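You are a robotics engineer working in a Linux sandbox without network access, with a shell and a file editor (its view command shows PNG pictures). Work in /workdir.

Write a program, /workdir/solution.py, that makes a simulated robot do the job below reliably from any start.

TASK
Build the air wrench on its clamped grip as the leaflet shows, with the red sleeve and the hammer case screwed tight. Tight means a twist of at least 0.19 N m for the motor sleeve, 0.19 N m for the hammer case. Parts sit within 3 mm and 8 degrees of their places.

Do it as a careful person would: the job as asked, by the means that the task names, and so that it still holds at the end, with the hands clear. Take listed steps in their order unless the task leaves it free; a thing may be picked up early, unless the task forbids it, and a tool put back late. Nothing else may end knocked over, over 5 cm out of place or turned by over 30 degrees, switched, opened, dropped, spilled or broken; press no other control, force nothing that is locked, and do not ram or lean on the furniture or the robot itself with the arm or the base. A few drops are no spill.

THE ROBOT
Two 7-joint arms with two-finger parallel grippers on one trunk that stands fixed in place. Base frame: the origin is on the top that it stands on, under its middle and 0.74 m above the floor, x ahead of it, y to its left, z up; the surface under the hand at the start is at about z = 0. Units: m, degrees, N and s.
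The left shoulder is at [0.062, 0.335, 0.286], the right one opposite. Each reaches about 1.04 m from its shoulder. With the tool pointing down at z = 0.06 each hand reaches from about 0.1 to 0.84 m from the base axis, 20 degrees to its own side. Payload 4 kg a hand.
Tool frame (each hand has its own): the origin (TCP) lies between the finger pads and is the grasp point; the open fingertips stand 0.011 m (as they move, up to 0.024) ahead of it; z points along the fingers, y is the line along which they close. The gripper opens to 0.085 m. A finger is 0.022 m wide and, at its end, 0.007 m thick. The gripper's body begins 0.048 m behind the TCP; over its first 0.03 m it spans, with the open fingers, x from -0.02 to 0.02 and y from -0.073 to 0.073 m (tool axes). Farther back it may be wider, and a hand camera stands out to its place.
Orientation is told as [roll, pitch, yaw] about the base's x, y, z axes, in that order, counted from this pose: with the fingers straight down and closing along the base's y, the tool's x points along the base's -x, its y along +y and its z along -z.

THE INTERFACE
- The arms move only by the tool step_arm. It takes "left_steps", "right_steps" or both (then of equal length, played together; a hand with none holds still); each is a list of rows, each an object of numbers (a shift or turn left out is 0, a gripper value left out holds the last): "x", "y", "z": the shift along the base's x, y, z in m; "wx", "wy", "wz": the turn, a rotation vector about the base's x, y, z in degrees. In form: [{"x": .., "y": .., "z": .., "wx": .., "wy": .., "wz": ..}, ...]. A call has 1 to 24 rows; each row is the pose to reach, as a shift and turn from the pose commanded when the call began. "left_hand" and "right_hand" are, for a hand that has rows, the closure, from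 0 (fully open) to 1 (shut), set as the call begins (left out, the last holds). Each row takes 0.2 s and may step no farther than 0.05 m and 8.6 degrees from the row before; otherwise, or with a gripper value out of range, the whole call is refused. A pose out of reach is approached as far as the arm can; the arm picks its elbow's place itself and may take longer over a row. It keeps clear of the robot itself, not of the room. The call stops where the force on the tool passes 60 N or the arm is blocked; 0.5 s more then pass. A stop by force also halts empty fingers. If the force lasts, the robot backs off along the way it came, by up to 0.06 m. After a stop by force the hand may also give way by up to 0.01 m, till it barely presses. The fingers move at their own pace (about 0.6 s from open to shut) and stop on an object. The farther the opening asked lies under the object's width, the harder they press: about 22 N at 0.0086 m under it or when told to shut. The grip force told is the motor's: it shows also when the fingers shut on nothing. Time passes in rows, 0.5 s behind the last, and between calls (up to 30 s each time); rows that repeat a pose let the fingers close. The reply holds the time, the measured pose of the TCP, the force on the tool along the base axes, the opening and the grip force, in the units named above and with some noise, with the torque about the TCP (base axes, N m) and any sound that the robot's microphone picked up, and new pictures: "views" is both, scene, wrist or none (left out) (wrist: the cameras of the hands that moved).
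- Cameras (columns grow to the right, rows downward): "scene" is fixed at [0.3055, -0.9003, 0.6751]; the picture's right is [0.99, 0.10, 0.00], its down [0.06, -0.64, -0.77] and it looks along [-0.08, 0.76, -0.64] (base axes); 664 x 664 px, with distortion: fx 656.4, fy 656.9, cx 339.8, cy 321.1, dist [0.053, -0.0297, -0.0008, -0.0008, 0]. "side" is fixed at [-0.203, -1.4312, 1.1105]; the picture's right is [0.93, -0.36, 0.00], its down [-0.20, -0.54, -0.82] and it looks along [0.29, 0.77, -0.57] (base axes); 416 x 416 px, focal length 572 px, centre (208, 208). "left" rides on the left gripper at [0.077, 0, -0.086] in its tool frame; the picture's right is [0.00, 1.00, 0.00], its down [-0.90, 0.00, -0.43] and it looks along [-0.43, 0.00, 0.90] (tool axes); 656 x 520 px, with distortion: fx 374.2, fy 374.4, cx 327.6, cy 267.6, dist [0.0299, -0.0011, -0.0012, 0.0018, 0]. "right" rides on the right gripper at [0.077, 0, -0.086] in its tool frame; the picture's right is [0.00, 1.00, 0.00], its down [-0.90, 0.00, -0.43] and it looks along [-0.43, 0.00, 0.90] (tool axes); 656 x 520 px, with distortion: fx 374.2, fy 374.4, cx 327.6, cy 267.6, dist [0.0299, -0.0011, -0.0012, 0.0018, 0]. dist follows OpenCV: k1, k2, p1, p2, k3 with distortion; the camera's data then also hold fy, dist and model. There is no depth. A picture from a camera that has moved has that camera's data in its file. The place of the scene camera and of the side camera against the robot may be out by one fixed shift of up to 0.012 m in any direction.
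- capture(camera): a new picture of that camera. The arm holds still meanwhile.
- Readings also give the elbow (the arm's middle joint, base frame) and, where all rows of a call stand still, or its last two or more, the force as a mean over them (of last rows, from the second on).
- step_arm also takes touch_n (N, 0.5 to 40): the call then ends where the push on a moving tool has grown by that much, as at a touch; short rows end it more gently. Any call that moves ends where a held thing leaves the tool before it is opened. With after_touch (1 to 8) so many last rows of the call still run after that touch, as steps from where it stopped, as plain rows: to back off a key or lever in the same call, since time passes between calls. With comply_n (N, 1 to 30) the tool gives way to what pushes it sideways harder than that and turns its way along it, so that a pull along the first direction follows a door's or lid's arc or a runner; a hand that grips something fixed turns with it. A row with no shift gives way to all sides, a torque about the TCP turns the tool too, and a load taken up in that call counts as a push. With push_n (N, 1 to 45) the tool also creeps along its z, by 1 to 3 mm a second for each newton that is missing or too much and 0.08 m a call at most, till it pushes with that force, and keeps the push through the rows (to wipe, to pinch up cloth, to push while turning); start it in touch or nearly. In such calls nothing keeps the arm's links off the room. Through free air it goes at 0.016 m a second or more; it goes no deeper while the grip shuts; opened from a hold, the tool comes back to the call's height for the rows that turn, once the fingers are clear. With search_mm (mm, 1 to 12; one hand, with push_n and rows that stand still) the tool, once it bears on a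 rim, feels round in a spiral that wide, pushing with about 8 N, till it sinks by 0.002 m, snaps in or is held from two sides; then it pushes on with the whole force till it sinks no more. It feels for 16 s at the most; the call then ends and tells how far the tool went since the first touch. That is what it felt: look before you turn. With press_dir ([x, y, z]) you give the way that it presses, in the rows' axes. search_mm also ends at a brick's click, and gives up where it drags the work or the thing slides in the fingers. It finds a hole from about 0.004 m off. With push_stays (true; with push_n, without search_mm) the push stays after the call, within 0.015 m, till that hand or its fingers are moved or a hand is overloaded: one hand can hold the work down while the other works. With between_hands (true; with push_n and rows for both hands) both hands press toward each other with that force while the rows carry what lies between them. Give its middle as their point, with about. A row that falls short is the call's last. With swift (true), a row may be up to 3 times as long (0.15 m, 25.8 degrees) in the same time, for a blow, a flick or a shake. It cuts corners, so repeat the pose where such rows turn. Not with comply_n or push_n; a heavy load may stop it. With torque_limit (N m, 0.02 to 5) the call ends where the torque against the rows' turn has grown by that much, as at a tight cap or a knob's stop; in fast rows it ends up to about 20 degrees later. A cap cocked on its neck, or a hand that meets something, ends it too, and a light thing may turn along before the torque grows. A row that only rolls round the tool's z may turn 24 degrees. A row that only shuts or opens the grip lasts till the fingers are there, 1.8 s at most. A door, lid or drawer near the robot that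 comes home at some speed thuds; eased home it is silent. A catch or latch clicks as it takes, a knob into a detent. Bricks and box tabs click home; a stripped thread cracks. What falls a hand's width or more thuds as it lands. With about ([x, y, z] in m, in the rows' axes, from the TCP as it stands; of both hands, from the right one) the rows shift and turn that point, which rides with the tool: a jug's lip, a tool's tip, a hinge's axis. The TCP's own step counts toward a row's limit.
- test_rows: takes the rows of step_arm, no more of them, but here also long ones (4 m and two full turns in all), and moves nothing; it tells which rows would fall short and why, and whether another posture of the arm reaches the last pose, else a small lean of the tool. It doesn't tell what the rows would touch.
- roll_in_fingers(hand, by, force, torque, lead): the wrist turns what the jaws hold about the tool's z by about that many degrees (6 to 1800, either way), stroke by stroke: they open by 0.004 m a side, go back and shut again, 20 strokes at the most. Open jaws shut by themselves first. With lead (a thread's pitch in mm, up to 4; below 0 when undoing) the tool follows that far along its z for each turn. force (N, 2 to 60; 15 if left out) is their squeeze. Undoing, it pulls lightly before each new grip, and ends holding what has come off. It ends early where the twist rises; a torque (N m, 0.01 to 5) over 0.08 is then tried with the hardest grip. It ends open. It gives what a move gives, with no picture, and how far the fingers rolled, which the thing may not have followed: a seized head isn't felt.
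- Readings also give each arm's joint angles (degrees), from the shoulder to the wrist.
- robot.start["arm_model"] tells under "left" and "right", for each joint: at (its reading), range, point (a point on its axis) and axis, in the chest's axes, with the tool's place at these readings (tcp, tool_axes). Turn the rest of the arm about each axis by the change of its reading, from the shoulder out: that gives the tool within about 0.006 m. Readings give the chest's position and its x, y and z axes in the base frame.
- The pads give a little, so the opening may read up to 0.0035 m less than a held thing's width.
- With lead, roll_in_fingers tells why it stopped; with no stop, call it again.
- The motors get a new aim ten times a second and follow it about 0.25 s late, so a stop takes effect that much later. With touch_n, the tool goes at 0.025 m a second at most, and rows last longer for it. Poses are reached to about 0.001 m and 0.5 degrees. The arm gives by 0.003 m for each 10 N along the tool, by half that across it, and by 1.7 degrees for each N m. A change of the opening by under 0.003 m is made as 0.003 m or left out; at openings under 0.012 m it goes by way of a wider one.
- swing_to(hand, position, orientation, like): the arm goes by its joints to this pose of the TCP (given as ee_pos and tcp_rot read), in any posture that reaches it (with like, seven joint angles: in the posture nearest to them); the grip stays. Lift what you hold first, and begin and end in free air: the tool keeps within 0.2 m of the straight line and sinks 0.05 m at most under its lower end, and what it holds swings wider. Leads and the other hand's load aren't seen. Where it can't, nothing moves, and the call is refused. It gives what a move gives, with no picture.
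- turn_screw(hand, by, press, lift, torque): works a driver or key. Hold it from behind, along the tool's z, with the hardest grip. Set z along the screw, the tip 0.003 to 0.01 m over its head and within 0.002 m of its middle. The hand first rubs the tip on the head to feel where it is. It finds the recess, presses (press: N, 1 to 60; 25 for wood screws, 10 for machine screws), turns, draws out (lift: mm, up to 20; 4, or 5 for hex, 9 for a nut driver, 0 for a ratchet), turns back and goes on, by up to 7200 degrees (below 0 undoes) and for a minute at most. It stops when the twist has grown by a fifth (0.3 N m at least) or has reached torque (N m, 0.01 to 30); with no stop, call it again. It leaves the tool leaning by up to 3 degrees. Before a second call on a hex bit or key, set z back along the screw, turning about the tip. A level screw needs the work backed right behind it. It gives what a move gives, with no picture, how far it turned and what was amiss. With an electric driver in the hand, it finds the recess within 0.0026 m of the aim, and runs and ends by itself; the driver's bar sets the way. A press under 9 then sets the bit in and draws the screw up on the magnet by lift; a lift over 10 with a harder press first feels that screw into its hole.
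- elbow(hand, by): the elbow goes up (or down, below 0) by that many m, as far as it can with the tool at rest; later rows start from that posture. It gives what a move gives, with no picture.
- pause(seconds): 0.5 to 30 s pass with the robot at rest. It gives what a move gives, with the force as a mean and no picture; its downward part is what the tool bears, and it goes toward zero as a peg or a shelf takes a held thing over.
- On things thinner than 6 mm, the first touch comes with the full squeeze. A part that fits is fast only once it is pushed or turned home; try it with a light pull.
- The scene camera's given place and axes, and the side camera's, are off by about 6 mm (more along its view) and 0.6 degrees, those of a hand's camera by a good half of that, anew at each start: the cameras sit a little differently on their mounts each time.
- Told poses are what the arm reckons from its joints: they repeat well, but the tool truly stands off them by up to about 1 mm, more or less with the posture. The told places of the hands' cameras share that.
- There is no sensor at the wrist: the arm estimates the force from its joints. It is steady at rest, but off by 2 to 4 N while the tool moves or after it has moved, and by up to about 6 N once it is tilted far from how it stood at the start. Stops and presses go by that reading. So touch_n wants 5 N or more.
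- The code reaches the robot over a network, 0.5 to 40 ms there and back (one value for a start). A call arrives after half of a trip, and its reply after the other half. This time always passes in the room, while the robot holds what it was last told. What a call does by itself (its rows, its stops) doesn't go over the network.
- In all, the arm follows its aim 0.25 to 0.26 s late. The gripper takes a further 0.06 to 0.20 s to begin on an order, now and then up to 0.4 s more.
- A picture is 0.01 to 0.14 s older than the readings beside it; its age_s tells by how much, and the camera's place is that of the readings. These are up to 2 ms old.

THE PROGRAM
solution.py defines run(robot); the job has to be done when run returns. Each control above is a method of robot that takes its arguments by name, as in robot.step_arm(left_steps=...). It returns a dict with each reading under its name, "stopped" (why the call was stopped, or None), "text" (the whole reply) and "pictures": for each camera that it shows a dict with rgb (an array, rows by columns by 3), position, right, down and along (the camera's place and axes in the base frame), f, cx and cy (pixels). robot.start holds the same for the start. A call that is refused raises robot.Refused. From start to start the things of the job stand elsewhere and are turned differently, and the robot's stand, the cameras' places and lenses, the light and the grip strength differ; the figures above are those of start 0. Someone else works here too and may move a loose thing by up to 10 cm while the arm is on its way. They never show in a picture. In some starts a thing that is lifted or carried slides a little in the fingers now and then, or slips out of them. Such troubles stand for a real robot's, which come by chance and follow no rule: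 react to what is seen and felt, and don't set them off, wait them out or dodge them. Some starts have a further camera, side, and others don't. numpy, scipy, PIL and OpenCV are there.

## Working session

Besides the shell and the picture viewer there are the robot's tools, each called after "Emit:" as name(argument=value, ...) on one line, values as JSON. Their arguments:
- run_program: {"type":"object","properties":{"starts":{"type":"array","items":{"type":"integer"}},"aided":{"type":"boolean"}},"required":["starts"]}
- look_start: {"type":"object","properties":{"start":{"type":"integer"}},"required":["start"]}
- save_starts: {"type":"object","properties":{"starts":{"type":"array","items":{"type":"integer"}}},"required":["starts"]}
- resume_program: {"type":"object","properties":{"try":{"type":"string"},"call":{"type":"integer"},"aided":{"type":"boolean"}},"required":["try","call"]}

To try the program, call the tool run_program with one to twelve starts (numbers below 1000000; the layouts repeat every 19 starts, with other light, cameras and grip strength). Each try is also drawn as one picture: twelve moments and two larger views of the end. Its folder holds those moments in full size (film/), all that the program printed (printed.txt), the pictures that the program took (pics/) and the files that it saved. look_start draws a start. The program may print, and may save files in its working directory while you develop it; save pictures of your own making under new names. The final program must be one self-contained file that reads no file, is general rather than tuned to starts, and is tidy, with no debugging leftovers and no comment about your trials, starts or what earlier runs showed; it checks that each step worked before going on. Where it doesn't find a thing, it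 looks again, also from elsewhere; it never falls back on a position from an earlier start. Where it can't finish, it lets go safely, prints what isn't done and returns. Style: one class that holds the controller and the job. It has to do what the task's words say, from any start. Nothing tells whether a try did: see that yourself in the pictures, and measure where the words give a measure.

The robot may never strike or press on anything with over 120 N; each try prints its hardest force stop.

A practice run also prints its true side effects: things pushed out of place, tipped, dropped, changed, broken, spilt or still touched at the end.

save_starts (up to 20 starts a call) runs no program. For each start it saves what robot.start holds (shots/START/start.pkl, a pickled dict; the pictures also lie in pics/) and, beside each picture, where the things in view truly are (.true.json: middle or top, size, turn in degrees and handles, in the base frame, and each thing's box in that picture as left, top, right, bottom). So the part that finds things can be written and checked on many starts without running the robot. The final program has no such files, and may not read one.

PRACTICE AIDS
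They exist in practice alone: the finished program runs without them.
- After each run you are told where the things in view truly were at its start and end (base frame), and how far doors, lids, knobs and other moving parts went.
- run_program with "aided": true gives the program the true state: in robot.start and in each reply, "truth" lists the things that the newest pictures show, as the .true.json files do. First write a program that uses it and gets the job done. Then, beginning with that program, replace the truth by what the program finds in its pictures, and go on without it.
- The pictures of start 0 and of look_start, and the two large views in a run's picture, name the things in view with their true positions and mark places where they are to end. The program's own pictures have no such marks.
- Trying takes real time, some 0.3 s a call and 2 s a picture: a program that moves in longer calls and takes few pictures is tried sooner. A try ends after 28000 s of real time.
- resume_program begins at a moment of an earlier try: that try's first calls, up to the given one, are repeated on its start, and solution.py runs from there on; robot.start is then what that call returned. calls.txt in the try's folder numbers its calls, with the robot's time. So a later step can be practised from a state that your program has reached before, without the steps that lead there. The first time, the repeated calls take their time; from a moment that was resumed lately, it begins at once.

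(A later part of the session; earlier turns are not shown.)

Emit:
run_program(starts=[4001,4002,4003,4004,4005,4006,4007,4008,4009,4010,4011,4012])

```text
start 4001: the program ran to its end; ended at 1180 s after 580 calls; force stops 0; side effects: none; picture: runs/021_start4001/film.png
truly, at the start (base frame, m): sealed bearing middle [0.429, 0.087, 0.005], turned 21.0 degrees; sealed bearing middle [0.428, 0.2, 0.005], turned 173.0 degrees; bronze end plate middle [0.248, 0.247, 0.006], turned 146.0 degrees; vane rotor middle [0.388, -0.014, 0.041], turned -67.0 degrees; motor cylinder middle [0.164, 0.264, 0.02], turned -164.0 degrees; vane middle [0.34, 0.366, 0.023], turned 9.0 degrees; vane middle [0.346, 0.331, 0.023], turned 9.0 degrees; vane middle [0.351, 0.297, 0.023], turned 9.0 degrees; vane middle [0.357, 0.262, 0.023], turned 9.0 degrees; vane middle [0.362, 0.227, 0.023], turned 9.0 degrees; vane middle [0.368, 0.193, 0.023], turned 9.0 degrees; alloy end plate middle [0.139, 0.016, 0.006], turned -161.0 degrees; hammer cage middle [0.274, 0.158, 0.022], turned 9.0 degrees; cam bush middle [0.352, 0.099, 0.006], turned -163.0 degrees; hammer pin middle [0.313, -0.023, 0.015], turned -106.0 degrees; hammer pin middle [0.285, -0.147, 0.015], turned -49.0 degrees
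truly, at the end (base frame, m): sealed bearing middle [0.253, 0.025, 0.105], turned -59.0 degrees; sealed bearing middle [0.252, 0.026, 0.043], turned 122.0 degrees; bronze end plate middle [0.253, 0.025, 0.048], turned -80.0 degrees; vane rotor middle [0.253, 0.025, 0.082], turned -23.0 degrees; motor cylinder middle [0.252, 0.025, 0.074], turned -81.0 degrees; vane middle [0.238, 0.024, 0.074], turned -171.0 degrees; vane middle [0.261, 0.014, 0.074], turned -53.0 degrees; vane middle [0.247, 0.013, 0.074], turned -113.0 degrees; vane middle [0.244, 0.037, 0.074], turned 128.0 degrees; vane middle [0.258, 0.038, 0.074], turned 68.0 degrees; vane middle [0.267, 0.028, 0.074], turned 9.0 degrees; alloy end plate middle [0.253, 0.025, 0.1], turned -81.0 degrees; hammer cage middle [0.252, 0.025, 0.132], turned -81.0 degrees; hammer pin middle [0.25, 0.04, 0.139], turned 19.0 degrees; hammer pin middle [0.255, 0.01, 0.139], turned -47.0 degrees; cam spring middle [0.252, 0.026, 0.145], turned -104.0 degrees
Trying again: the bronze plate is not where it was
Trying again: the anvil has moved
Trying again: the anvil stood out of line

start 4002: the program ran to its end; ended at 1190 s after 633 calls; force stops 0; side effects: none; picture: runs/021_start4002/film.png
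truly, at the start (base frame, m): sealed bearing middle [0.153, 0.332, 0.005], turned 93.0 degrees; sealed bearing middle [0.163, 0.509, 0.005], turned -51.0 degrees; bronze end plate middle [0.109, 0.225, 0.006], turned 57.0 degrees; vane rotor middle [0.334, -0.013, 0.041], turned -171.0 degrees; motor cylinder middle [0.22, 0.425, 0.02], turned 84.0 degrees; vane middle [0.34, 0.466, 0.023], turned 9.0 degrees; vane middle [0.346, 0.431, 0.023], turned 9.0 degrees; vane middle [0.351, 0.397, 0.023], turned 9.0 degrees; vane middle [0.357, 0.362, 0.023], turned 9.0 degrees; vane middle [0.362, 0.327, 0.023], turned 9.0 degrees; vane middle [0.368, 0.293, 0.023], turned 9.0 degrees; alloy end plate middle [0.164, 0.09, 0.006], turned 69.0 degrees; hammer cage middle [0.256, -0.051, 0.022], turned 1.0 degrees; cam bush middle [0.374, 0.225, 0.006], turned -99.0 degrees; hammer pin middle [0.439, 0.125, 0.015], turned 6.0 degrees; hammer pin middle [0.426, 0.196, 0.015], turned 1.0 degrees
truly, at the end (base frame, m): sealed bearing middle [0.253, 0.125, 0.105], turned 92.0 degrees; sealed bearing middle [0.253, 0.125, 0.043], turned 179.0 degrees; bronze end plate middle [0.253, 0.125, 0.048], turned 99.0 degrees; vane rotor middle [0.253, 0.125, 0.082], turned -143.0 degrees; motor cylinder middle [0.253, 0.125, 0.074], turned -81.0 degrees; vane middle [0.266, 0.127, 0.074], turned 6.0 degrees; vane middle [0.244, 0.137, 0.074], turned -53.0 degrees; vane middle [0.247, 0.112, 0.074], turned -113.0 degrees; vane middle [0.261, 0.114, 0.074], turned -53.0 degrees; vane middle [0.237, 0.124, 0.074], turned 6.0 degrees; vane middle [0.258, 0.137, 0.074], turned 68.0 degrees; alloy end plate middle [0.252, 0.125, 0.1], turned 99.0 degrees; hammer cage middle [0.253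, 0.125, 0.132], turned 99.0 degrees; cam bush middle [0.253, 0.125, 0.13], turned -105.0 degrees; hammer pin middle [0.25, 0.141, 0.139], turned -5.0 degrees; cam spring middle [0.253, 0.126, 0.145], turned 120.0 degrees

start 4003: the program ran to its end; ended at 1366 s after 692 calls; force stops 0; side effects: none; picture: runs/021_start4003/film.png
truly, at the start (base frame, m): sealed bearing middle [0.272, 0.189, 0.005], turned 168.0 degrees; sealed bearing middle [0.198, -0.049, 0.005], turned 4.0 degrees; bronze end plate middle [0.108, -0.11, 0.006], turned -146.0 degrees; vane rotor middle [0.188, -0.311, 0.041], turned -37.0 degrees; motor cylinder middle [0.254, 0.069, 0.02], turned -115.0 degrees; vane middle [0.39, 0.216, 0.023], turned 9.0 degrees; vane middle [0.396, 0.181, 0.023], turned 9.0 degrees; vane middle [0.401, 0.147, 0.023], turned 9.0 degrees; vane middle [0.407, 0.112, 0.023], turned 9.0 degrees; vane middle [0.412, 0.077, 0.023], turned 9.0 degrees; vane middle [0.418, 0.043, 0.023], turned 9.0 degrees; alloy end plate middle [0.283, -0.017, 0.006], turned 74.0 degrees; hammer cage middle [0.606, -0.348, 0.022], turned 166.0 degrees; cam bush middle [0.329, -0.18, 0.006], turned -153.0 degrees; hammer pin middle [0.327, -0.373, 0.015], turned 173.0 degrees; hammer pin middle [0.324, -0.401, 0.015], turned 39.0 degrees
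truly, at the end (base frame, m): sealed bearing middle [0.303, -0.125, 0.105], turned 137.0 degrees; sealed bearing middle [0.302, -0.125, 0.043], turned -7.0 degrees; bronze end plate middle [0.302, -0.125, 0.048], turned -81.0 degrees; vane rotor middle [0.302, -0.125, 0.082], turned -83.0 degrees; motor cylinder middle [0.303, -0.125, 0.074], turned -81.0 degrees; vane middle [0.297, -0.137, 0.074], turned -112.0 degrees; vane middle [0.31, -0.135, 0.074], turned -54.0 degrees; vane middle [0.288, -0.127, 0.074], turned 7.0 degrees; vane middle [0.308, -0.112, 0.074], turned 67.0 degrees; vane middle [0.295, -0.114, 0.074], turned 125.0 degrees; vane middle [0.316, -0.123, 0.074], turned 7.0 degrees; alloy end plate middle [0.303, -0.125, 0.1], turned -81.0 degrees; hammer cage middle [0.303, -0.124, 0.132], turned -81.0 degrees; cam bush middle [0.302, -0.125, 0.13], turned -58.0 degrees; hammer pin middle [0.3, -0.109, 0.139], turned -130.0 degrees; hammer pin middle [0.305, -0.14, 0.139], turned 158.0 degrees
Trying again: the cylinder is not where it was
Trying again: the vane is not in the fingers
Trying again: the thread doesn't take the sleeve

start 4004: the program ran to its end; ended at 1280 s after 637 calls; force stops 0; side effects: none; picture: runs/021_start4004/film.png
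truly, at the start (base frame, m): sealed bearing middle [0.511, -0.11, 0.005], turned 90.0 degrees; sealed bearing middle [0.122, 0.102, 0.005], turned -171.0 degrees; bronze end plate middle [0.316, -0.012, 0.006], turned -128.0 degrees; vane rotor middle [0.214, -0.136, 0.041], turned 26.0 degrees; motor cylinder middle [0.472, 0.278, 0.02], turned 26.0 degrees; vane middle [0.39, 0.216, 0.023], turned 9.0 degrees; vane middle [0.396, 0.181, 0.023], turned 9.0 degrees; vane middle [0.401, 0.147, 0.023], turned 9.0 degrees; vane middle [0.407, 0.112, 0.023], turned 9.0 degrees; vane middle [0.412, 0.077, 0.023], turned 9.0 degrees; vane middle [0.418, 0.043, 0.023], turned 9.0 degrees; alloy end plate middle [0.492, 0.066, 0.006], turned -98.0 degrees; hammer cage middle [0.161, -0.289, 0.022], turned 29.0 degrees; cam bush middle [0.418, -0.306, 0.006], turned -88.0 degrees; hammer pin middle [0.426, -0.356, 0.015], turned -118.0 degrees; hammer pin middle [0.213, -0.419, 0.015], turned 48.0 degrees
truly, at the end (base frame, m): sealed bearing middle [0.303, -0.125, 0.043], turned 48.0 degrees; sealed bearing middle [0.303, -0.124, 0.105], turned 148.0 degrees; bronze end plate middle [0.303, -0.125, 0.048], turned -81.0 degrees; vane rotor middle [0.302, -0.124, 0.082], turned 38.0 degrees; motor cylinder middle [0.303, -0.124, 0.074], turned -81.0 degrees; vane middle [0.316, -0.123, 0.074], turned 11.0 degrees; vane middle [0.294, -0.114, 0.074], turned -49.0 degrees; vane middle [0.308, -0.112, 0.074], turned -112.0 degrees; vane middle [0.288, -0.127, 0.074], turned 9.0 degrees; vane middle [0.297, -0.137, 0.074], turned -113.0 degrees; vane middle [0.311, -0.136, 0.074], turned -55.0 degrees; alloy end plate middle [0.303, -0.124, 0.1], turned -81.0 degrees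; hammer cage middle [0.303, -0.125, 0.132], turned 99.0 degrees; cam bush middle [0.303, -0.125, 0.13], turned -48.0 degrees; hammer pin middle [0.305, -0.14, 0.139], turned -85.0 degrees; hammer pin middle [0.301, -0.109, 0.139], turned 120.0 degrees
Trying again: the thread doesn't take the sleeve
Trying again: the anvil sits awry in the fingers

start 4005: the program ran to its end; ended at 1221 s after 600 calls; force stops 0; side effects: none; picture: runs/021_start4005/film.png
truly, at the start (base frame, m): sealed bearing middle [0.313, 0.104, 0.005], turned 41.0 degrees; sealed bearing middle [0.47, 0.265, 0.005], turned 177.0 degrees; bronze end plate middle [0.101, 0.202, 0.006], turned -29.0 degrees; vane rotor middle [0.541, -0.348, 0.041], turned -105.0 degrees; motor cylinder middle [0.274, 0.246, 0.02], turned 155.0 degrees; vane middle [0.34, 0.266, 0.023], turned 9.0 degrees; vane middle [0.346, 0.231, 0.023], turned 9.0 degrees; vane middle [0.351, 0.197, 0.023], turned 9.0 degrees; vane middle [0.357, 0.162, 0.023], turned 9.0 degrees; vane middle [0.362, 0.127, 0.023], turned 9.0 degrees; vane middle [0.368, 0.093, 0.023], turned 9.0 degrees; alloy end plate middle [0.417, 0.043, 0.006], turned -157.0 degrees; hammer cage middle [0.216, 0.123, 0.022], turned -101.0 degrees; cam bush middle [0.308, -0.331, 0.006], turned -149.0 degrees; hammer pin middle [0.382, -0.461, 0.015], turned -62.0 degrees; hammer pin middle [0.536, -0.3, 0.015], turned 55.0 degrees
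truly, at the end (base frame, m): sealed bearing middle [0.252, -0.074, 0.105], turned 51.0 degrees; sealed bearing middle [0.252, -0.074, 0.043], turned 106.0 degrees; bronze end plate middle [0.252, -0.074, 0.048], turned 99.0 degrees; vane rotor middle [0.252, -0.074, 0.082], turned -22.0 degrees; motor cylinder middle [0.252, -0.074, 0.074], turned 99.0 degrees; vane middle [0.261, -0.086, 0.074], turned -52.0 degrees; vane middle [0.247, -0.088, 0.074], turned -112.0 degrees; vane middle [0.238, -0.076, 0.074], turned 8.0 degrees; vane middle [0.244, -0.064, 0.074], turned -54.0 degrees; vane middle [0.267, -0.072, 0.074], turned 9.0 degrees; vane middle [0.257, -0.061, 0.074], turned 70.0 degrees; alloy end plate middle [0.253, -0.074, 0.1], turned 99.0 degrees; hammer cage middle [0.252, -0.075, 0.132], turned -81.0 degrees; cam bush middle [0.253, -0.075, 0.13], turned -143.0 degrees; cam spring middle [0.253, -0.075, 0.145], turned 143.0 degrees; drive anvil middle [0.253, -0.074, 0.169], turned -81.0 degrees
Trying again: the thread doesn't take the sleeve
Trying again: the sleeve is not in the fingers
Trying again: the pin is not where it was

start 4006: the program ran to its end; ended at 1154 s after 587 calls; force stops 0; side effects: none; picture: runs/021_start4006/film.png
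truly, at the start (base frame, m): sealed bearing middle [0.475, 0.048, 0.005], turned -113.0 degrees; sealed bearing middle [0.222, -0.139, 0.005], turned -91.0 degrees; bronze end plate middle [0.449, -0.035, 0.006], turned 31.0 degrees; vane rotor middle [0.264, -0.416, 0.041], turned -169.0 degrees; motor cylinder middle [0.178, 0.2, 0.02], turned 27.0 degrees; vane middle [0.39, 0.216, 0.023], turned 9.0 degrees; vane middle [0.396, 0.181, 0.023], turned 9.0 degrees; vane middle [0.401, 0.147, 0.023], turned 9.0 degrees; vane middle [0.407, 0.112, 0.023], turned 9.0 degrees; vane middle [0.412, 0.077, 0.023], turned 9.0 degrees; vane middle [0.418, 0.043, 0.023], turned 9.0 degrees; alloy end plate middle [0.309, 0.25, 0.006], turned -137.0 degrees; hammer cage middle [0.305, -0.215, 0.022], turned -62.0 degrees; cam bush middle [0.232, -0.07, 0.006], turned 118.0 degrees; hammer pin middle [0.465, -0.49, 0.015], turned -106.0 degrees; hammer pin middle [0.348, -0.282, 0.015], turned -158.0 degrees
truly, at the end (base frame, m): sealed bearing middle [0.303, -0.125, 0.043], turned 147.0 degrees; sealed bearing middle [0.303, -0.125, 0.105], turned -124.0 degrees; bronze end plate middle [0.303, -0.125, 0.048], turned 99.0 degrees; vane rotor middle [0.303, -0.125, 0.082], turned -140.0 degrees; motor cylinder middle [0.303, -0.125, 0.074], turned 99.0 degrees; alloy end plate middle [0.302, -0.125, 0.1], turned 98.0 degrees; hammer cage middle [0.303, -0.124, 0.132], turned -83.0 degrees; drive anvil middle [0.302, -0.125, 0.169], turned -171.0 degrees; motor sleeve middle [0.302, -0.125, 0.075], turned -10.0 degrees; hammer case middle [0.302, -0.125, 0.149], turned 33.0 degrees; green cell middle [0.401, -0.601, 0.025], turned -81.0 degrees; green cell middle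 [0.408, -0.643, 0.025], turned -81.0 degrees; green cell middle [0.454, -0.593, 0.025], turned -81.0 degrees; green cell middle [0.461, -0.634, 0.025], turned -81.0 degrees; green cell middle [0.414, -0.684, 0.025], turned -81.0 degrees; green cell middle [0.468, -0.676, 0.025], turned -81.0 degrees
Trying again: the anvil has moved
Trying again: the case has moved

start 4007: the program ran to its end; ended at 1214 s after 645 calls; force stops 0; side effects: none; picture: runs/021_start4007/film.png
truly, at the start (base frame, m): sealed bearing middle [0.049, 0.091, 0.005], turned 153.0 degrees; sealed bearing middle [0.192, 0.445, 0.005], turned -54.0 degrees; bronze end plate middle [0.089, -0.133, 0.006], turned -118.0 degrees; vane rotor middle [0.258, 0.096, 0.041], turned -146.0 degrees; motor cylinder middle [0.17, 0.156, 0.02], turned 91.0 degrees; vane middle [0.29, 0.316, 0.023], turned 9.0 degrees; vane middle [0.296, 0.281, 0.023], turned 9.0 degrees; vane middle [0.301, 0.247, 0.023], turned 9.0 degrees; vane middle [0.307, 0.212, 0.023], turned 9.0 degrees; vane middle [0.312, 0.177, 0.023], turned 9.0 degrees; vane middle [0.318, 0.143, 0.023], turned 9.0 degrees; alloy end plate middle [0.159, 0.298, 0.006], turned 152.0 degrees; hammer cage middle [0.131, 0.028, 0.022], turned -17.0 degrees; cam bush middle [0.235, -0.244, 0.006], turned 99.0 degrees; hammer pin middle [0.272, -0.255, 0.015], turned 29.0 degrees; hammer pin middle [0.272, -0.226, 0.015], turned -46.0 degrees
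truly, at the end (base frame, m): sealed bearing middle [0.202, -0.024, 0.043], turned -132.0 degrees; sealed bearing middle [0.203, -0.024, 0.105], turned -141.0 degrees; bronze end plate middle [0.202, -0.024, 0.048], turned 99.0 degrees; vane rotor middle [0.203, -0.025, 0.082], turned -140.0 degrees; motor cylinder middle [0.202, -0.025, 0.074], turned 99.0 degrees; alloy end plate middle [0.203, -0.024, 0.1], turned 99.0 degrees; hammer cage middle [0.202, -0.025, 0.132], turned -81.0 degrees; cam bush middle [0.202, -0.025, 0.13], turned 103.0 degrees; cam spring middle [0.201, -0.025, 0.145], turned 127.0 degrees; drive anvil middle [0.202, -0.025, 0.169], turned -83.0 degrees; motor sleeve middle [0.202, -0.025, 0.075], turned 169.0 degrees; hammer case middle [0.202, -0.025, 0.149], turned -11.0 degrees; green cell middle [0.308, -0.543, 0.025], turned -81.0 degrees; green cell middle [0.301, -0.501, 0.025], turned -81.0 degrees; green cell middle [0.361, -0.534, 0.025], turned -81.0 degrees; green cell middle [0.355, -0.493, 0.025], turned -81.0 degrees
Trying again: the vane is not in the fingers

start 4008: the program ran to its end; ended at 1115 s after 587 calls; force stops 0; side effects: none; picture: runs/021_start4008/film.png
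truly, at the start (base frame, m): sealed bearing middle [0.078, -0.009, 0.005], turned -109.0 degrees; sealed bearing middle [0.39, -0.245, 0.005], turned -3.0 degrees; bronze end plate middle [0.459, -0.039, 0.006], turned 68.0 degrees; vane rotor middle [0.291, -0.53, 0.041], turned -87.0 degrees; motor cylinder middle [0.297, 0.058, 0.02], turned 30.0 degrees; vane middle [0.39, 0.216, 0.023], turned 9.0 degrees; vane middle [0.396, 0.181, 0.023], turned 9.0 degrees; vane middle [0.401, 0.147, 0.023], turned 9.0 degrees; vane middle [0.407, 0.112, 0.023], turned 9.0 degrees; vane middle [0.412, 0.077, 0.023], turned 9.0 degrees; vane middle [0.418, 0.043, 0.023], turned 9.0 degrees; alloy end plate middle [0.208, 0.211, 0.006], turned 178.0 degrees; hammer cage middle [0.139, 0.039, 0.022], turned -167.0 degrees; cam bush middle [0.635, -0.291, 0.006], turned 178.0 degrees; hammer pin middle [0.373, -0.384, 0.015], turned 176.0 degrees; hammer pin middle [0.268, -0.443, 0.015], turned 90.0 degrees
truly, at the end (base frame, m): sealed bearing middle [0.302, -0.125, 0.105], turned -103.0 degrees; sealed bearing middle [0.302, -0.125, 0.043], turned -41.0 degrees; bronze end plate middle [0.302, -0.124, 0.048], turned 99.0 degrees; vane rotor middle [0.302, -0.125, 0.082], turned -25.0 degrees; motor cylinder middle [0.302, -0.125, 0.074], turned 99.0 degrees; vane middle [0.295, -0.113, 0.074], turned -54.0 degrees; vane middle [0.289, -0.126, 0.074], turned -174.0 degrees; vane middle [0.297, -0.136, 0.074], turned -115.0 degrees; vane middle [0.31, -0.136, 0.074], turned -55.0 degrees; vane middle [0.308, -0.112, 0.074], turned 65.0 degrees; vane middle [0.317, -0.123, 0.074], turned 5.0 degrees; alloy end plate middle [0.302, -0.125, 0.1], turned -81.0 degrees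; hammer cage middle [0.302, -0.125, 0.132], turned 89.0 degrees; cam bush middle [0.303, -0.125, 0.13], turned 82.0 degrees; hammer pin middle [0.302, -0.109, 0.139], turned 152.0 degrees; cam spring middle [0.302, -0.125, 0.145], turned 144.0 degrees
Trying again: the anvil stood out of line

start 4009: the program ran to its end; ended at 1043 s after 562 calls; force stops 0; side effects: none; picture: runs/021_start4009/film.png
truly, at the start (base frame, m): sealed bearing middle [0.203, -0.114, 0.005], turned 110.0 degrees; sealed bearing middle [0.382, -0.182, 0.005], turned -67.0 degrees; bronze end plate middle [0.497, 0.121, 0.006], turned -7.0 degrees; vane rotor middle [0.408, -0.006, 0.041], turned -143.0 degrees; motor cylinder middle [0.24, 0.125, 0.02], turned 80.0 degrees; vane middle [0.39, 0.216, 0.023], turned 9.0 degrees; vane middle [0.396, 0.181, 0.023], turned 9.0 degrees; vane middle [0.401, 0.147, 0.023], turned 9.0 degrees; vane middle [0.407, 0.112, 0.023], turned 9.0 degrees; vane middle [0.412, 0.077, 0.023], turned 9.0 degrees; vane middle [0.418, 0.043, 0.023], turned 9.0 degrees; alloy end plate middle [0.285, 0.262, 0.006], turned -58.0 degrees; hammer cage middle [0.188, -0.281, 0.022], turned 112.0 degrees; cam bush middle [0.342, -0.23, 0.006], turned -24.0 degrees; hammer pin middle [0.422, -0.166, 0.015], turned -155.0 degrees; hammer pin middle [0.218, -0.381, 0.015], turned 102.0 degrees
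truly, at the end (base frame, m): sealed bearing middle [0.303, -0.125, 0.043], turned 99.0 degrees; sealed bearing middle [0.303, -0.125, 0.105], turned -57.0 degrees; bronze end plate middle [0.302, -0.124, 0.048], turned -81.0 degrees; vane rotor middle [0.302, -0.125, 0.082], turned -141.0 degrees; motor cylinder middle [0.303, -0.125, 0.074], turned 99.0 degrees; vane middle [0.293, -0.114, 0.074], turned -52.0 degrees; vane middle [0.288, -0.127, 0.074], turned 8.0 degrees; vane middle [0.298, -0.138, 0.074], turned -111.0 degrees; vane middle [0.311, -0.135, 0.074], turned -53.0 degrees; vane middle [0.308, -0.112, 0.074], turned 69.0 degrees; vane middle [0.316, -0.122, 0.074], turned 8.0 degrees; alloy end plate middle [0.303, -0.124, 0.1], turned -81.0 degrees; hammer cage middle [0.302, -0.125, 0.132], turned 99.0 degrees; cam bush middle [0.303, -0.125, 0.13], turned -21.0 degrees; hammer pin middle [0.304, -0.14, 0.139], turned -163.0 degrees; hammer pin middle [0.299, -0.109, 0.139], turned -117.0 degrees
Trying again: the bronze plate is not in the fingers

start 4010: the program ran to its end; ended at 1461 s after 677 calls; force stops 0; side effects: none; picture: runs/021_start4010/film.png
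truly, at the start (base frame, m): sealed bearing middle [0.459, 0.147, 0.005], turned -13.0 degrees; sealed bearing middle [0.51, 0.296, 0.005], turned -111.0 degrees; bronze end plate middle [0.207, 0.066, 0.006], turned 155.0 degrees; vane rotor middle [0.359, -0.027, 0.041], turned -53.0 degrees; motor cylinder middle [0.187, 0.183, 0.02], turned 48.0 degrees; vane middle [0.39, 0.216, 0.023], turned 9.0 degrees; vane middle [0.396, 0.181, 0.023], turned 9.0 degrees; vane middle [0.401, 0.147, 0.023], turned 9.0 degrees; vane middle [0.407, 0.112, 0.023], turned 9.0 degrees; vane middle [0.412, 0.077, 0.023], turned 9.0 degrees; vane middle [0.418, 0.043, 0.023], turned 9.0 degrees; alloy end plate middle [0.242, -0.215, 0.006], turned 165.0 degrees; hammer cage middle [0.406, -0.191, 0.022], turned -167.0 degrees; cam bush middle [0.163, -0.03, 0.006], turned 139.0 degrees; hammer pin middle [0.381, -0.451, 0.015], turned -50.0 degrees; hammer pin middle [0.648, -0.424, 0.015], turned -129.0 degrees
truly, at the end (base frame, m): sealed bearing middle [0.302, -0.125, 0.105], turned 77.0 degrees; sealed bearing middle [0.302, -0.125, 0.043], turned 166.0 degrees; vane rotor middle [0.302, -0.125, 0.082], turned -82.0 degrees; vane middle [0.307, -0.111, 0.074], turned -111.0 degrees; vane middle [0.288, -0.127, 0.074], turned 9.0 degrees; vane middle [0.293, -0.113, 0.074], turned -51.0 degrees; vane middle [0.297, -0.137, 0.074], turned -112.0 degrees; vane middle [0.31, -0.135, 0.074], turned -52.0 degrees; vane middle [0.315, -0.123, 0.074], turned 8.0 degrees; alloy end plate middle [0.302, -0.125, 0.1], turned 99.0 degrees; hammer cage middle [0.302, -0.125, 0.132], turned 99.0 degrees; hammer pin middle [0.3, -0.11, 0.139], turned 24.0 degrees; hammer pin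 middle [0.304, -0.14, 0.139], turned -97.0 degrees; cam spring middle [0.302, -0.126, 0.145], turned -36.0 degrees; drive anvil middle [0.302, -0.125, 0.169], turned -82.0 degrees; motor sleeve middle [0.302, -0.125, 0.075], turned -16.0 degrees
Trying again: the sleeve is not in the fingers
Trying again: the pin can't be reached
Trying again: the pin is not where it was
Trying again: the pin is not between the fingers
Trying again: the anvil sits awry in the fingers

start 4011: the program ran to its end; ended at 1270 s after 612 calls; force stops 0; side effects: none; picture: runs/021_start4011/film.png
truly, at the start (base frame, m): sealed bearing middle [0.311, 0.18, 0.005], turned -35.0 degrees; sealed bearing middle [0.024, 0.177, 0.005], turned 124.0 degrees; bronze end plate middle [0.431, 0.019, 0.006], turned 3.0 degrees; vane rotor middle [0.431, 0.128, 0.041], turned 20.0 degrees; motor cylinder middle [0.204, 0.284, 0.02], turned -114.0 degrees; vane middle [0.34, 0.366, 0.023], turned 9.0 degrees; vane middle [0.346, 0.331, 0.023], turned 9.0 degrees; vane middle [0.351, 0.297, 0.023], turned 9.0 degrees; vane middle [0.357, 0.262, 0.023], turned 9.0 degrees; vane middle [0.362, 0.227, 0.023], turned 9.0 degrees; vane middle [0.368, 0.193, 0.023], turned 9.0 degrees; alloy end plate middle [0.251, -0.156, 0.006], turned -23.0 degrees; hammer cage middle [0.312, -0.064, 0.022], turned 128.0 degrees; cam bush middle [0.299, 0.122, 0.006], turned 48.0 degrees; hammer pin middle [0.338, -0.199, 0.015], turned 107.0 degrees; hammer pin middle [0.376, -0.159, 0.015], turned 46.0 degrees
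truly, at the end (base frame, m): sealed bearing middle [0.253, 0.025, 0.043], turned 4.0 degrees; bronze end plate middle [0.253, 0.025, 0.048], turned 99.0 degrees; vane rotor middle [0.253, 0.025, 0.082], turned 35.0 degrees; motor cylinder middle [0.252, 0.026, 0.074], turned -82.0 degrees; alloy end plate middle [0.253, 0.025, 0.1], turned -81.0 degrees; hammer cage middle [0.253, 0.025, 0.132], turned 98.0 degrees; cam spring middle [0.252, 0.026, 0.145], turned -80.0 degrees; drive anvil middle [0.253, 0.025, 0.169], turned -84.0 degrees; motor sleeve middle [0.252, 0.025, 0.075], turned 38.0 degrees; hammer case middle [0.252, 0.025, 0.149], turned 108.0 degrees; green cell middle [0.364, -0.534, 0.025], turned -81.0 degrees; green cell middle [0.358, -0.493, 0.025], turned -81.0 degrees; green cell middle [0.371, -0.576, 0.025], turned -81.0 degrees; green cell middle [0.351, -0.451, 0.025], turned -81.0 degrees; green cell middle [0.418, -0.526, 0.025], turned -81.0 degrees; green cell middle [0.411, -0.484, 0.025], turned -81.0 degrees
Trying again: the right arm was held up
Trying again: the thread doesn't take the sleeve
Trying again: the anvil has moved

start 4012: the program ran to its end; ended at 2214 s after 835 calls; force stops 0; side effects: none; picture: runs/021_start4012/film.png
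truly, at the start (base frame, m): sealed bearing middle [0.274, 0.325, 0.005], turned 93.0 degrees; sealed bearing middle [0.273, 0.165, 0.005], turned -88.0 degrees; bronze end plate middle [0.3, -0.04, 0.006], turned 91.0 degrees; vane rotor middle [0.376, -0.084, 0.041], turned 150.0 degrees; motor cylinder middle [0.439, 0.279, 0.02], turned -21.0 degrees; vane middle [0.34, 0.366, 0.023], turned 9.0 degrees; vane middle [0.346, 0.331, 0.023], turned 9.0 degrees; vane middle [0.351, 0.297, 0.023], turned 9.0 degrees; vane middle [0.357, 0.262, 0.023], turned 9.0 degrees; vane middle [0.362, 0.227, 0.023], turned 9.0 degrees; vane middle [0.368, 0.193, 0.023], turned 9.0 degrees; alloy end plate middle [0.481, 0.373, 0.006], turned -170.0 degrees; hammer cage middle [0.136, -0.026, 0.022], turned -28.0 degrees; cam bush middle [0.437, 0.2, 0.006], turned -138.0 degrees; hammer pin middle [0.505, -0.279, 0.015], turned 40.0 degrees; hammer pin middle [0.326, -0.33, 0.015], turned -9.0 degrees
truly, at the end (base frame, m): sealed bearing middle [0.252, 0.025, 0.105], turned 113.0 degrees; sealed bearing middle [0.253, 0.026, 0.043], turned -59.0 degrees; bronze end plate middle [0.253, 0.026, 0.048], turned 99.0 degrees; vane rotor middle [0.253, 0.025, 0.082], turned 159.0 degrees; motor cylinder middle [0.252, 0.025, 0.074], turned -80.0 degrees; alloy end plate middle [0.252, 0.025, 0.1], turned 99.0 degrees; hammer cage middle [0.253, 0.025, 0.132], turned -81.0 degrees; cam bush middle [0.437, 0.2, 0.006], turned -138.0 degrees; hammer pin middle [0.505, -0.279, 0.015], turned 40.0 degrees; hammer pin middle [0.255, 0.01, 0.139], turned 49.0 degrees; cam spring middle [0.461, 0.059, 0.009], turned -84.0 degrees; drive anvil middle [0.146, -0.273, 0.013], turned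 -18.0 degrees; motor sleeve middle [0.252, 0.025, 0.075], turned 40.0 degrees; hammer case middle [0.257, -0.33, 0.028], turned 13.0 degrees; green cell middle [0.364, -0.534, 0.025], turned -81.0 degrees; green cell middle [0.358, -0.493, 0.025], turned -81.0 degrees
Trying again: the vane is not in the fingers
Trying again: the pin can't be reached
Trying again: the pin can't be reached
Trying again: the pin can't be reached
Trying again: the pin can't be reached
Trying again: the pin can't be reached
Trying again: the pin can't be reached
Trying again: the pin can't be reached
Trying again: the pin is not where it was
Trying again: the pin can't be reached
Trying again: the pin can't be reached
Trying again: the pin can't be reached
Trying again: the pin can't be reached
Trying again: the pin can't be reached
Trying again: the pin is not where it was
Trying again: the pin can't be reached
Trying again: the pin can't be reached
Trying again: the pin can't be reached
Trying again: the pin is not where it was
Trying again: the pin is not where it was
Trying again: the pin is not where it was
Trying again: the pin can't be reached
Trying again: the pin is not between the fingers
Trying again: the pin is not where it was
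Trying again: the pin is not between the fingers
Gave up: the pin is not between the fingers. Not built in: pin, bush, spring, anvil, case.
```

```bash
cd /workdir/dev; for s in 4006 4008 4001; do echo == $s; awk '/PICK anvil/{f=1} f' ../runs/021_start$s/log.txt | grep -v "swing\|trim" | cut -c1-190; done
```

```text
== 4006
783 PICK anvil 96.40 [399.3 -477.7 12.2] right 20.00 [270.0 -90.0 0.0] 7.20 33.00 [260.0 120.0 12.2]
792     look 92
792   seen anvil 0.25 [0.4 1.8 0.0] [-1.5 0.2 -3.0]
792   wider anvil 0.25 [0.0 2.5 0.0] [-9.4 1.4 -3.7]
792   wider anvil 0.25 [0.0 2.6 0.0] [-9.6 1.4 -3.7]
797   at [0.0 -0.2 -0.4] False False
798   shut 20.00 [0.1 -0.1 -0.3] [-0.5 1.2 0.1]
807     look 93
807   held 0.19 1
812   down True [0.7 -0.0 0.3] [-0.3 0.4 -3.0]
814 PICK anvil 96.40 [260.0 120.0 12.2] left 20.00 [90.0 50.0 0.0] 11.64 33.00 None
825     look 94
825   seen anvil 0.35 [0.3 0.3 0.0] [-11.6 -20.0 -2.8]
825   wider anvil 0.34 [0.3 0.3 0.0] [-11.5 -19.9 -2.8]
825   wider anvil 0.35 [0.3 0.3 0.0] [-11.6 -20.0 -2.8]
825 MISHAP the anvil has moved
828 PICK anvil 96.40 [260.1 120.4 12.2] left 20.00 [240.0 -40.0 0.0] 12.20 33.00 None
839     look 95
839   seen anvil 0.39 [0.4 0.7 0.0] [1.1 2.0 0.2]
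842   at [-0.1 -0.3 0.1] False False
844   shut 19.60 [0.1 0.1 0.4] [0.7 0.4 -0.9]
846 REFUSED [82.5 48.9 2.6 102.1 28.2 80.4 -155.8] [84.5 12.9 0.0 98.5 43.8 58.3 93.7]
862     look 96
862   sight 0.66 [0.9 -0.3 0.0] [0.0 0.0 0.0]
862   watch 6.05 0.12
869     look 97
874   sight 0.71 [0.6 -1.0 0.3] [0.0 0.0 0.0]
874   held 0.48 2
874   SLID 0.48 [-0.4 0.1 0.1] [0.0 -0.2 0.4]
880   in True 127.53 want 125.50 [0.6 -0.3] [0.9 0.4 0.9]
883     look 98
884     look 99
884   check 0.29 1.00 else 0.12 4.00 colour True
884 PICK case 94.20 [632.6 -403.3 27.7] right 55.00 [90.0 120.0 0.0] 12.66 68.00 [260.0 40.0 27.7]
898     look 100
898   seen case 0.48 [-0.5 -0.0 0.0] [0.0 0.0 -0.0]
902   at [0.1 0.4 0.3] False False
904   shut 54.70 [-0.4 -0.1 0.1] [-0.7 -1.1 -0.6]
905   DETOUR
923     look 101
923   held 0.27 1
928   down True [-0.4 -0.3 -0.0] [-0.5 -0.6 0.3]
930 PICK case 94.20 [260.0 40.0 27.7] right 54.70 [90.0 50.0 0.0] 11.70 67.70 [240.0 180.0 40.0]
938     look 102
938   seen case 0.34 [-0.9 -0.5 0.0] [0.0 -0.0 -0.1]
938   wider case 0.34 [-0.9 -0.5 0.0] [0.0 -0.0 -0.1]
938   wider case 0.34 [-0.9 -0.5 0.0] [0.0 -0.0 -0.1]
942   at [0.0 -0.0 -0.6] False False
943   shut 54.40 [-0.5 0.2 -0.4] [-2.2 1.5 -2.9]
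946 REFUSED [39.9 53.0 -1.8 81.1 -26.4 82.6 -29.5] [55.5 18.2 0.0 125.5 -106.3 26.8 132.0]
958     look 103
958   held 0.11 1
958   SLID 0.20 [0.0 0.1 -7.7] [-0.0 -10.3 0.0]
963   down True [-0.3 -0.0 -1.4] [-0.8 -1.2 -2.2]
966 PICK case 0.00 [240.0 180.0 40.0] right 54.70 [120.0 0.0 0.0] 1.51 67.70 None
974     look 104
974   seen case 0.15 [0.7 3.8 0.0] [0.0 0.0 0.0]
974   wider case 0.41 [-0.3 9.2 0.0] [0.0 0.0 0.0]
974 MISHAP the case has moved
977 PICK case 0.00 [239.7 189.2 40.0] right 54.70 [120.0 0.0 0.0] 2.11 67.70 None
979     look 105
979   seen case 0.44 [0.3 -0.5 0.0] [0.0 0.0 0.0]
983   at [-0.2 0.1 0.2] False False
985   shut 54.40 [-0.2 0.1 0.1] [-0.8 -0.1 -1.2]
992     look 106
992   sight 0.78 [1.0 0.7 0.0] [0.0 0.0 0.0]
992   held 0.31 1
1004   in True 117.98 want 111.50 [0.2 -0.6] [-0.2 0.4 -2.0]
1004     look 107
1014   search 115.69 stopped in row 3 (right hand): it sank and bears again, or is held from two sides; the commanded pose is now the measured one and): it sank and bears again, or is held f
1015   in True 115.29 want 111.50 [-1.5 0.0] [1.1 0.6 -1.6]
1015     look 108
1032   search 114.79 None ion: [0.0001, 0.0002, 0.2859]
chest axes: [[1.0, 0.0, 0.0001], [0.0, 1.0, 0.0], [-0.0001, 0.0, 1.0]]
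1033   in False 111.20 want 111.50 [-2.2 -0.3] [5.5 -5.2 14.0]
1101   screw 160.90 None 960.00 []
1126   screw 161.00 the twist at the wrist rose to the torque asked for 119.00 []
1136     look 109
1141     look 110
1150     look 111
1150 SQUARE right 2 0.38 0.37 [-0.4 -0.4 0.0]
== 4008
808 PICK anvil 96.44 [512.2 -505.1 12.2] right 20.00 [270.0 -40.0 0.0] 10.74 33.00 None
817     look 93
817   seen anvil 0.38 [-0.4 -0.6 0.0] [-0.2 0.3 -0.1]
820   at [-0.1 -0.2 -0.4] False False
821   shut 20.10 [0.3 -0.2 -0.2] [0.8 -1.0 4.1]
826 REFUSED [12.8 3.7 2.5 120.9 -108.4 -51.7 68.7] [27.6 32.6 0.0 81.6 -12.4 103.9 -17.8]
826 REFUSED [12.8 3.7 2.5 120.9 -108.4 -51.7 68.7] [20.2 18.1 1.2 101.2 -60.4 26.1 25.5]
829 REFUSED [16.9 11.0 2.2 110.8 -86.5 -12.9 49.0] [20.2 18.1 1.2 101.2 -60.4 26.1 25.5]
838     look 94
838   sight 0.70 [-0.4 0.1 0.0] [0.0 0.0 0.0]
838   watch 6.17 0.13
845     look 95
851   sight 0.76 [0.2 -0.2 -0.1] [0.0 0.0 0.0]
851   held 0.46 2
851   SLID 0.47 [-0.3 -0.1 -0.2] [-0.0 -0.1 1.2]
858   in True 125.86 want 125.50 [0.7 -0.5] [1.2 -0.3 2.8]
861     look 96
862     look 97
862   check 0.44 0.00 else 0.21 8.00 colour True
862 PICK case 94.20 [303.9 -271.6 27.7] left 54.70 [270.0 -90.0 0.0] 7.57 67.70 [260.0 40.0 27.7]
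873     look 98
873   seen case 0.35 [-0.1 -0.8 0.0] [0.0 -0.0 -0.0]
873   wider case 0.34 [-0.1 -0.8 0.0] [0.0 -0.0 -0.0]
873   wider case 0.35 [-0.1 -0.8 0.0] [0.0 -0.0 -0.0]
877   at [-0.1 0.3 -0.1] False False
878   shut 54.50 [0.3 -0.5 0.3] [-1.6 2.1 0.2]
890     look 99
890   held 0.29 1
895   down True [0.2 -0.1 -0.1] [-1.3 0.5 -0.1]
898 PICK case 94.20 [260.0 40.0 27.7] left 54.70 [90.0 50.0 0.0] 11.69 67.70 [240.0 -280.0 40.0]
907     look 100
907   seen case 0.39 [-1.0 3.5 0.0] [0.0 -0.0 -0.4]
911   at [-0.1 -0.0 -0.1] False False
913   shut 54.50 [-0.1 -0.2 0.1] [-1.4 1.4 -0.2]
925     look 101
925   held 0.36 1
929   down True [0.1 -0.1 0.1] [0.8 0.5 1.3]
932 PICK case 0.00 [240.0 -280.0 40.1] left 54.70 [90.0 0.0 0.0] 0.01 67.70 None
940     look 102
940   seen case 0.37 [-0.4 0.3 0.0] [0.0 0.0 0.0]
944   at [-0.3 0.1 -0.1] False False
945   shut 54.50 [0.1 0.1 -0.2] [-0.9 0.9 1.0]
951     look 103
951   sight 0.75 [-0.1 -0.2 0.0] [0.0 0.0 0.0]
951   held 0.36 1
962   in False 111.33 want 111.50 [-0.0 -0.2] [-1.4 3.1 4.9]
1024   screw 166.20 None 920.00 []
1050   screw 166.80 the twist at the wrist rose to the torque asked for 143.00 []
1060     look 104
1065     look 105
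1075     look 106
1075 SQUARE left -16 0.38 0.30 [0.4 -0.4 0.0]
1082   shut 12.90 [-0.8 1.4 0.0]
1083   turned [-22.0 -12.0 16.0] [-0.9 1.1 -0.7]
1087 MISHAP the anvil stood out of line
1094     look 107
1099     look 108
1109     look 109
1109 SQUARE left 2 0.37 0.36 [0.4 -0.8 0.0]
== 4001
862 PICK anvil 96.35 [347.5 -320.1 12.2] left 20.00 [270.0 -90.0 0.0] 6.34 33.00 [280.0 -200.0 12.2]
868     look 94
868   seen anvil 0.44 [0.3 -1.2 0.0] [0.1 -0.0 0.2]
874   at [0.5 0.8 0.1] False False
875   shut 20.00 [-0.5 0.9 0.4] [1.6 -1.3 1.4]
883     look 95
883   held 0.48 1
888   down True [-0.0 0.3 0.6] [1.5 -2.1 -2.2]
891 PICK anvil 96.40 [280.0 -200.0 12.2] left 20.00 [270.0 -55.0 0.0] 10.69 33.00 None
899     look 96
899   seen anvil 0.35 [1.9 3.1 0.0] [-5.3 4.4 0.0]
899   wider anvil 0.38 [2.0 3.3 0.0] [-12.5 10.2 -0.6]
899   wider anvil 0.38 [2.0 3.2 0.0] [-12.1 10.0 -0.6]
899 MISHAP the anvil has moved
902 PICK anvil 96.38 [281.5 -197.4 12.2] left 20.00 [260.0 -50.0 0.0] 11.19 33.00 None
905     look 97
905   seen anvil 0.38 [0.9 0.5 0.0] [7.2 -5.7 2.0]
909   at [0.6 -0.1 0.2] False False
910   shut 20.00 [-0.4 0.3 -0.4] [-0.3 -1.0 0.1]
924     look 98
924   sight 0.66 [0.1 0.1 0.0] [0.0 0.0 0.0]
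924   watch 5.87 0.12
931     look 99
936   sight 0.73 [0.6 0.7 0.8] [0.0 0.0 0.0]
936   held 0.35 2
936   SLID 0.34 [-0.6 -0.1 0.1] [0.0 -0.8 3.3]
944   in True 125.91 want 125.50 [-0.5 -0.6] [0.4 -3.0 0.1]
948     look 100
948     look 101
948   check 0.26 0.00 else 0.12 4.00 colour True
948 PICK case 94.20 [524.5 -363.5 27.7] right 54.70 [270.0 -50.0 0.0] 11.77 67.70 [300.0 -140.0 40.1]
964     look 102
964   seen case 0.44 [-0.5 -0.2 0.0] [0.0 -0.0 -0.2]
970   at [0.3 0.3 -0.0] False False
971   shut 54.80 [0.5 0.3 0.2] [-0.4 -2.1 0.2]
984     look 103
984   held 0.31 1
989   down True [0.2 0.0 -0.6] [-0.1 -0.9 1.5]
992 PICK case 0.00 [300.0 -140.0 40.0] left 54.70 [280.0 0.0 0.0] 0.32 67.70 None
1002     look 104
1002   seen case 0.39 [-1.0 -0.5 0.0] [0.0 0.0 0.0]
1006   at [0.1 -0.7 0.1] False False
1008   shut 54.30 [-0.7 -0.3 0.2] [1.5 -2.2 -0.7]
1014     look 105
1014   sight 0.76 [0.3 -0.5 0.0] [0.0 0.0 0.0]
1014   held 0.35 1
1024   in True 111.54 want 111.50 [-0.3 0.3] [2.4 -1.5 1.4]
1088   screw 165.80 None 950.00 []
1113   screw 165.90 the twist at the wrist rose to the torque asked for 119.00 []
1123     look 106
1128     look 107
1136     look 108
1136 SQUARE left 10 0.40 0.31 [0.0 -0.8 0.0]
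1149   shut 12.80 [1.2 -0.2 0.8]
1150   turned [6.0 10.0 7.0] [1.4 0.2 0.1]
1154 MISHAP the anvil stood out of line
1161     look 109
1166     look 110
1174     look 111
1174 SQUARE left 2 0.38 0.38 [0.4 -0.8 0.0]
```

```bash
cd /workdir/dev; awk '/PICK pin/{f=1} f' ../runs/021_start4012/log.txt | grep -v "swing\|trim" | cut -c1-170 | head -90; grep "stock\|glare" ../runs/021_start4012/log.txt
```

```text
657 PICK pin 0.00 [325.9 -330.3 14.0] right 8.00 [180.0 0.0 0.0] 1.88 21.00 None
667     look 75
667   seen pin 0.44 [0.4 0.2 0.0] [0.0 0.0 0.0]
669   at [-0.7 -0.1 0.3] False False
670   shut 8.00 [-0.2 0.6 0.2] [0.5 -0.8 1.7]
678     look 76
678   sight 0.73 [0.2 0.2 0.0] [0.0 0.0 -0.3]
683   in False 136.18 want 136.00 [-0.2 0.3] [0.4 -0.2 0.8]
686     look 77
687     look 78
687   check 0.47 0.00 else 0.28 4.00 colour 0.93
687 MISHAP the pin can't be reached
691 SEEK ['pin'] [-27.4 -38.9 0.0]
691   DETOUR
697   UNCLEAR right [343.0 -80.0 504.0] [-77.4 -25.5 193.2] 0
697 REFUSED [42.1 11.6 1.2 56.9 -0.2 111.4 -41.0] [123.4 19.4 0.0 107.9 11.0 64.4 35.8]
699 REFUSED [81.1 15.6 -1.8 82.3 6.1 88.0 -3.2] [123.4 19.4 0.0 107.9 11.0 64.4 35.8]
699 REFUSED [81.1 15.6 -1.8 82.3 6.1 88.0 -3.2] [102.3 17.5 -0.9 95.1 8.5 76.2 16.3]
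701 REFUSED [91.1 16.6 -2.2 88.7 7.5 82.1 6.4] [102.3 17.5 -0.9 95.1 8.5 76.2 16.3]
701   DETOUR
705   UNCLEAR right [343.0 -88.8 394.0] [-72.3 -64.7 193.2] 0
712     look 79
716     look 80
720     look 81
720   FOUND pin 0.27 0.7211326 [43.3 -18.8 14.0] 0.00
720 MISHAP the pin can't be reached
726 SEEK ['pin'] [43.3 -18.8 0.0]
737     look 82
739     look 83
742     look 84
742   FOUND pin 0.23 0.70105344 [1.6 47.3 14.0] 0.00
742 MISHAP the pin can't be reached
752 SEEK ['pin'] [1.6 47.3 0.0]
760   DETOUR
767   UNCLEAR left [343.0 90.7 444.0] [-43.2 73.2 193.2] 0
767 REFUSED [39.1 8.3 -1.2 72.3 0.3 99.5 -40.0] [128.5 6.1 0.0 126.3 19.1 51.5 69.0]
775     look 85
775   DETOUR
775   UNCLEAR left [-43.2 73.2 193.2] [343.0 90.7 294.0] 0.21
786     look 86
786   DETOUR
790   UNCLEAR left [343.0 96.1 294.0] [-11.8 97.3 193.2] 0.10
800     look 87
800 SEEK ['pin'] [140.0 80.0 0.0]
800   DETOUR
807   UNCLEAR left [-11.8 97.3 253.2] [343.0 92.3 294.0] 0
819     look 88
823     look 89
832     look 90
832 SEEK ['pin'] [140.0 -90.0 0.0]
847     look 91
851     look 92
860     look 93
860   FOUND pin 0.32 0.63628983 [-17.2 -44.4 14.0] 0.00
860 MISHAP the pin can't be reached
872 SEEK ['pin'] [-17.2 -44.4 0.0]
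878   DETOUR
886   UNCLEAR right [343.0 -84.2 504.0] [-69.0 -44.4 193.2] 0
886 REFUSED [38.1 11.4 -3.8 57.1 0.8 111.5 -41.5] [126.2 15.3 0.0 114.1 13.9 60.3 45.9]
888 REFUSED [80.7 13.5 -4.2 85.4 8.1 86.1 1.3] [126.2 15.3 0.0 114.1 13.9 60.3 45.9]
888 REFUSED [80.7 13.5 -4.2 85.4 8.1 86.1 1.3] [103.4 14.4 -2.1 99.8 11.0 73.2 23.6]
890 REFUSED [90.3 14.1 -5.7 92.5 10.3 79.7 11.6] [103.4 14.4 -2.1 99.8 11.0 73.2 23.6]
890   DETOUR
890   UNCLEAR right [76.1 43.0 300.7] [343.0 -92.5 294.0] 0
896   UNCLEAR right [343.0 -92.5 504.0] [-53.8 -81.0 193.2] 0
903     look 94
903   DETOUR
903   UNCLEAR right [-53.8 -81.0 193.2] [343.0 -92.5 294.0] 0.21
915     look 95
915   DETOUR
930     look 96
930   FOUND pin 0.27 0.6345785 [-27.9 -36.1 3.3] 90.00
930 MISHAP the pin can't be reached
936 SEEK ['pin'] [-27.9 -36.1 0.0]
936   DETOUR
948   UNCLEAR right [343.0 -79.4 504.0] [-77.9 -22.7 193.2] 0
948 REFUSED [41.1 11.8 -0.1 56.4 -0.1 111.8 -41.2] [123.3 19.7 0.0 107.5 11.0 64.6 36.0]
951 REFUSED [80.6 15.9 -2.4 81.9 6.2 88.2 -3.3] [123.3 19.7 0.0 107.5 11.0 64.6 36.0]
951 REFUSED [80.6 15.9 -2.4 81.9 6.2 88.2 -3.3] [101.9 17.8 -1.2 94.7 8.6 76.4 16.3]
952 REFUSED [91.1 17.0 -2.1 88.2 7.5 82.4 6.2] [101.9 17.8 -1.2 94.7 8.6 76.4 16.3]
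952   DETOUR
957   UNCLEAR right [343.0 -88.2 394.0] [-72.8 -62.0 193.2] 0
965     look 97
968     look 98
972     look 99
972   FOUND pin 0.31 0.75251395 [42.6 -19.5 14.0] 0.00
972 MISHAP the pin can't be reached
980 SEEK ['pin'] [42.6 -19.5 0.0]
990     look 100
992     look 101
35 stock []
91 glare 0.00 0.00
91 stock []
```

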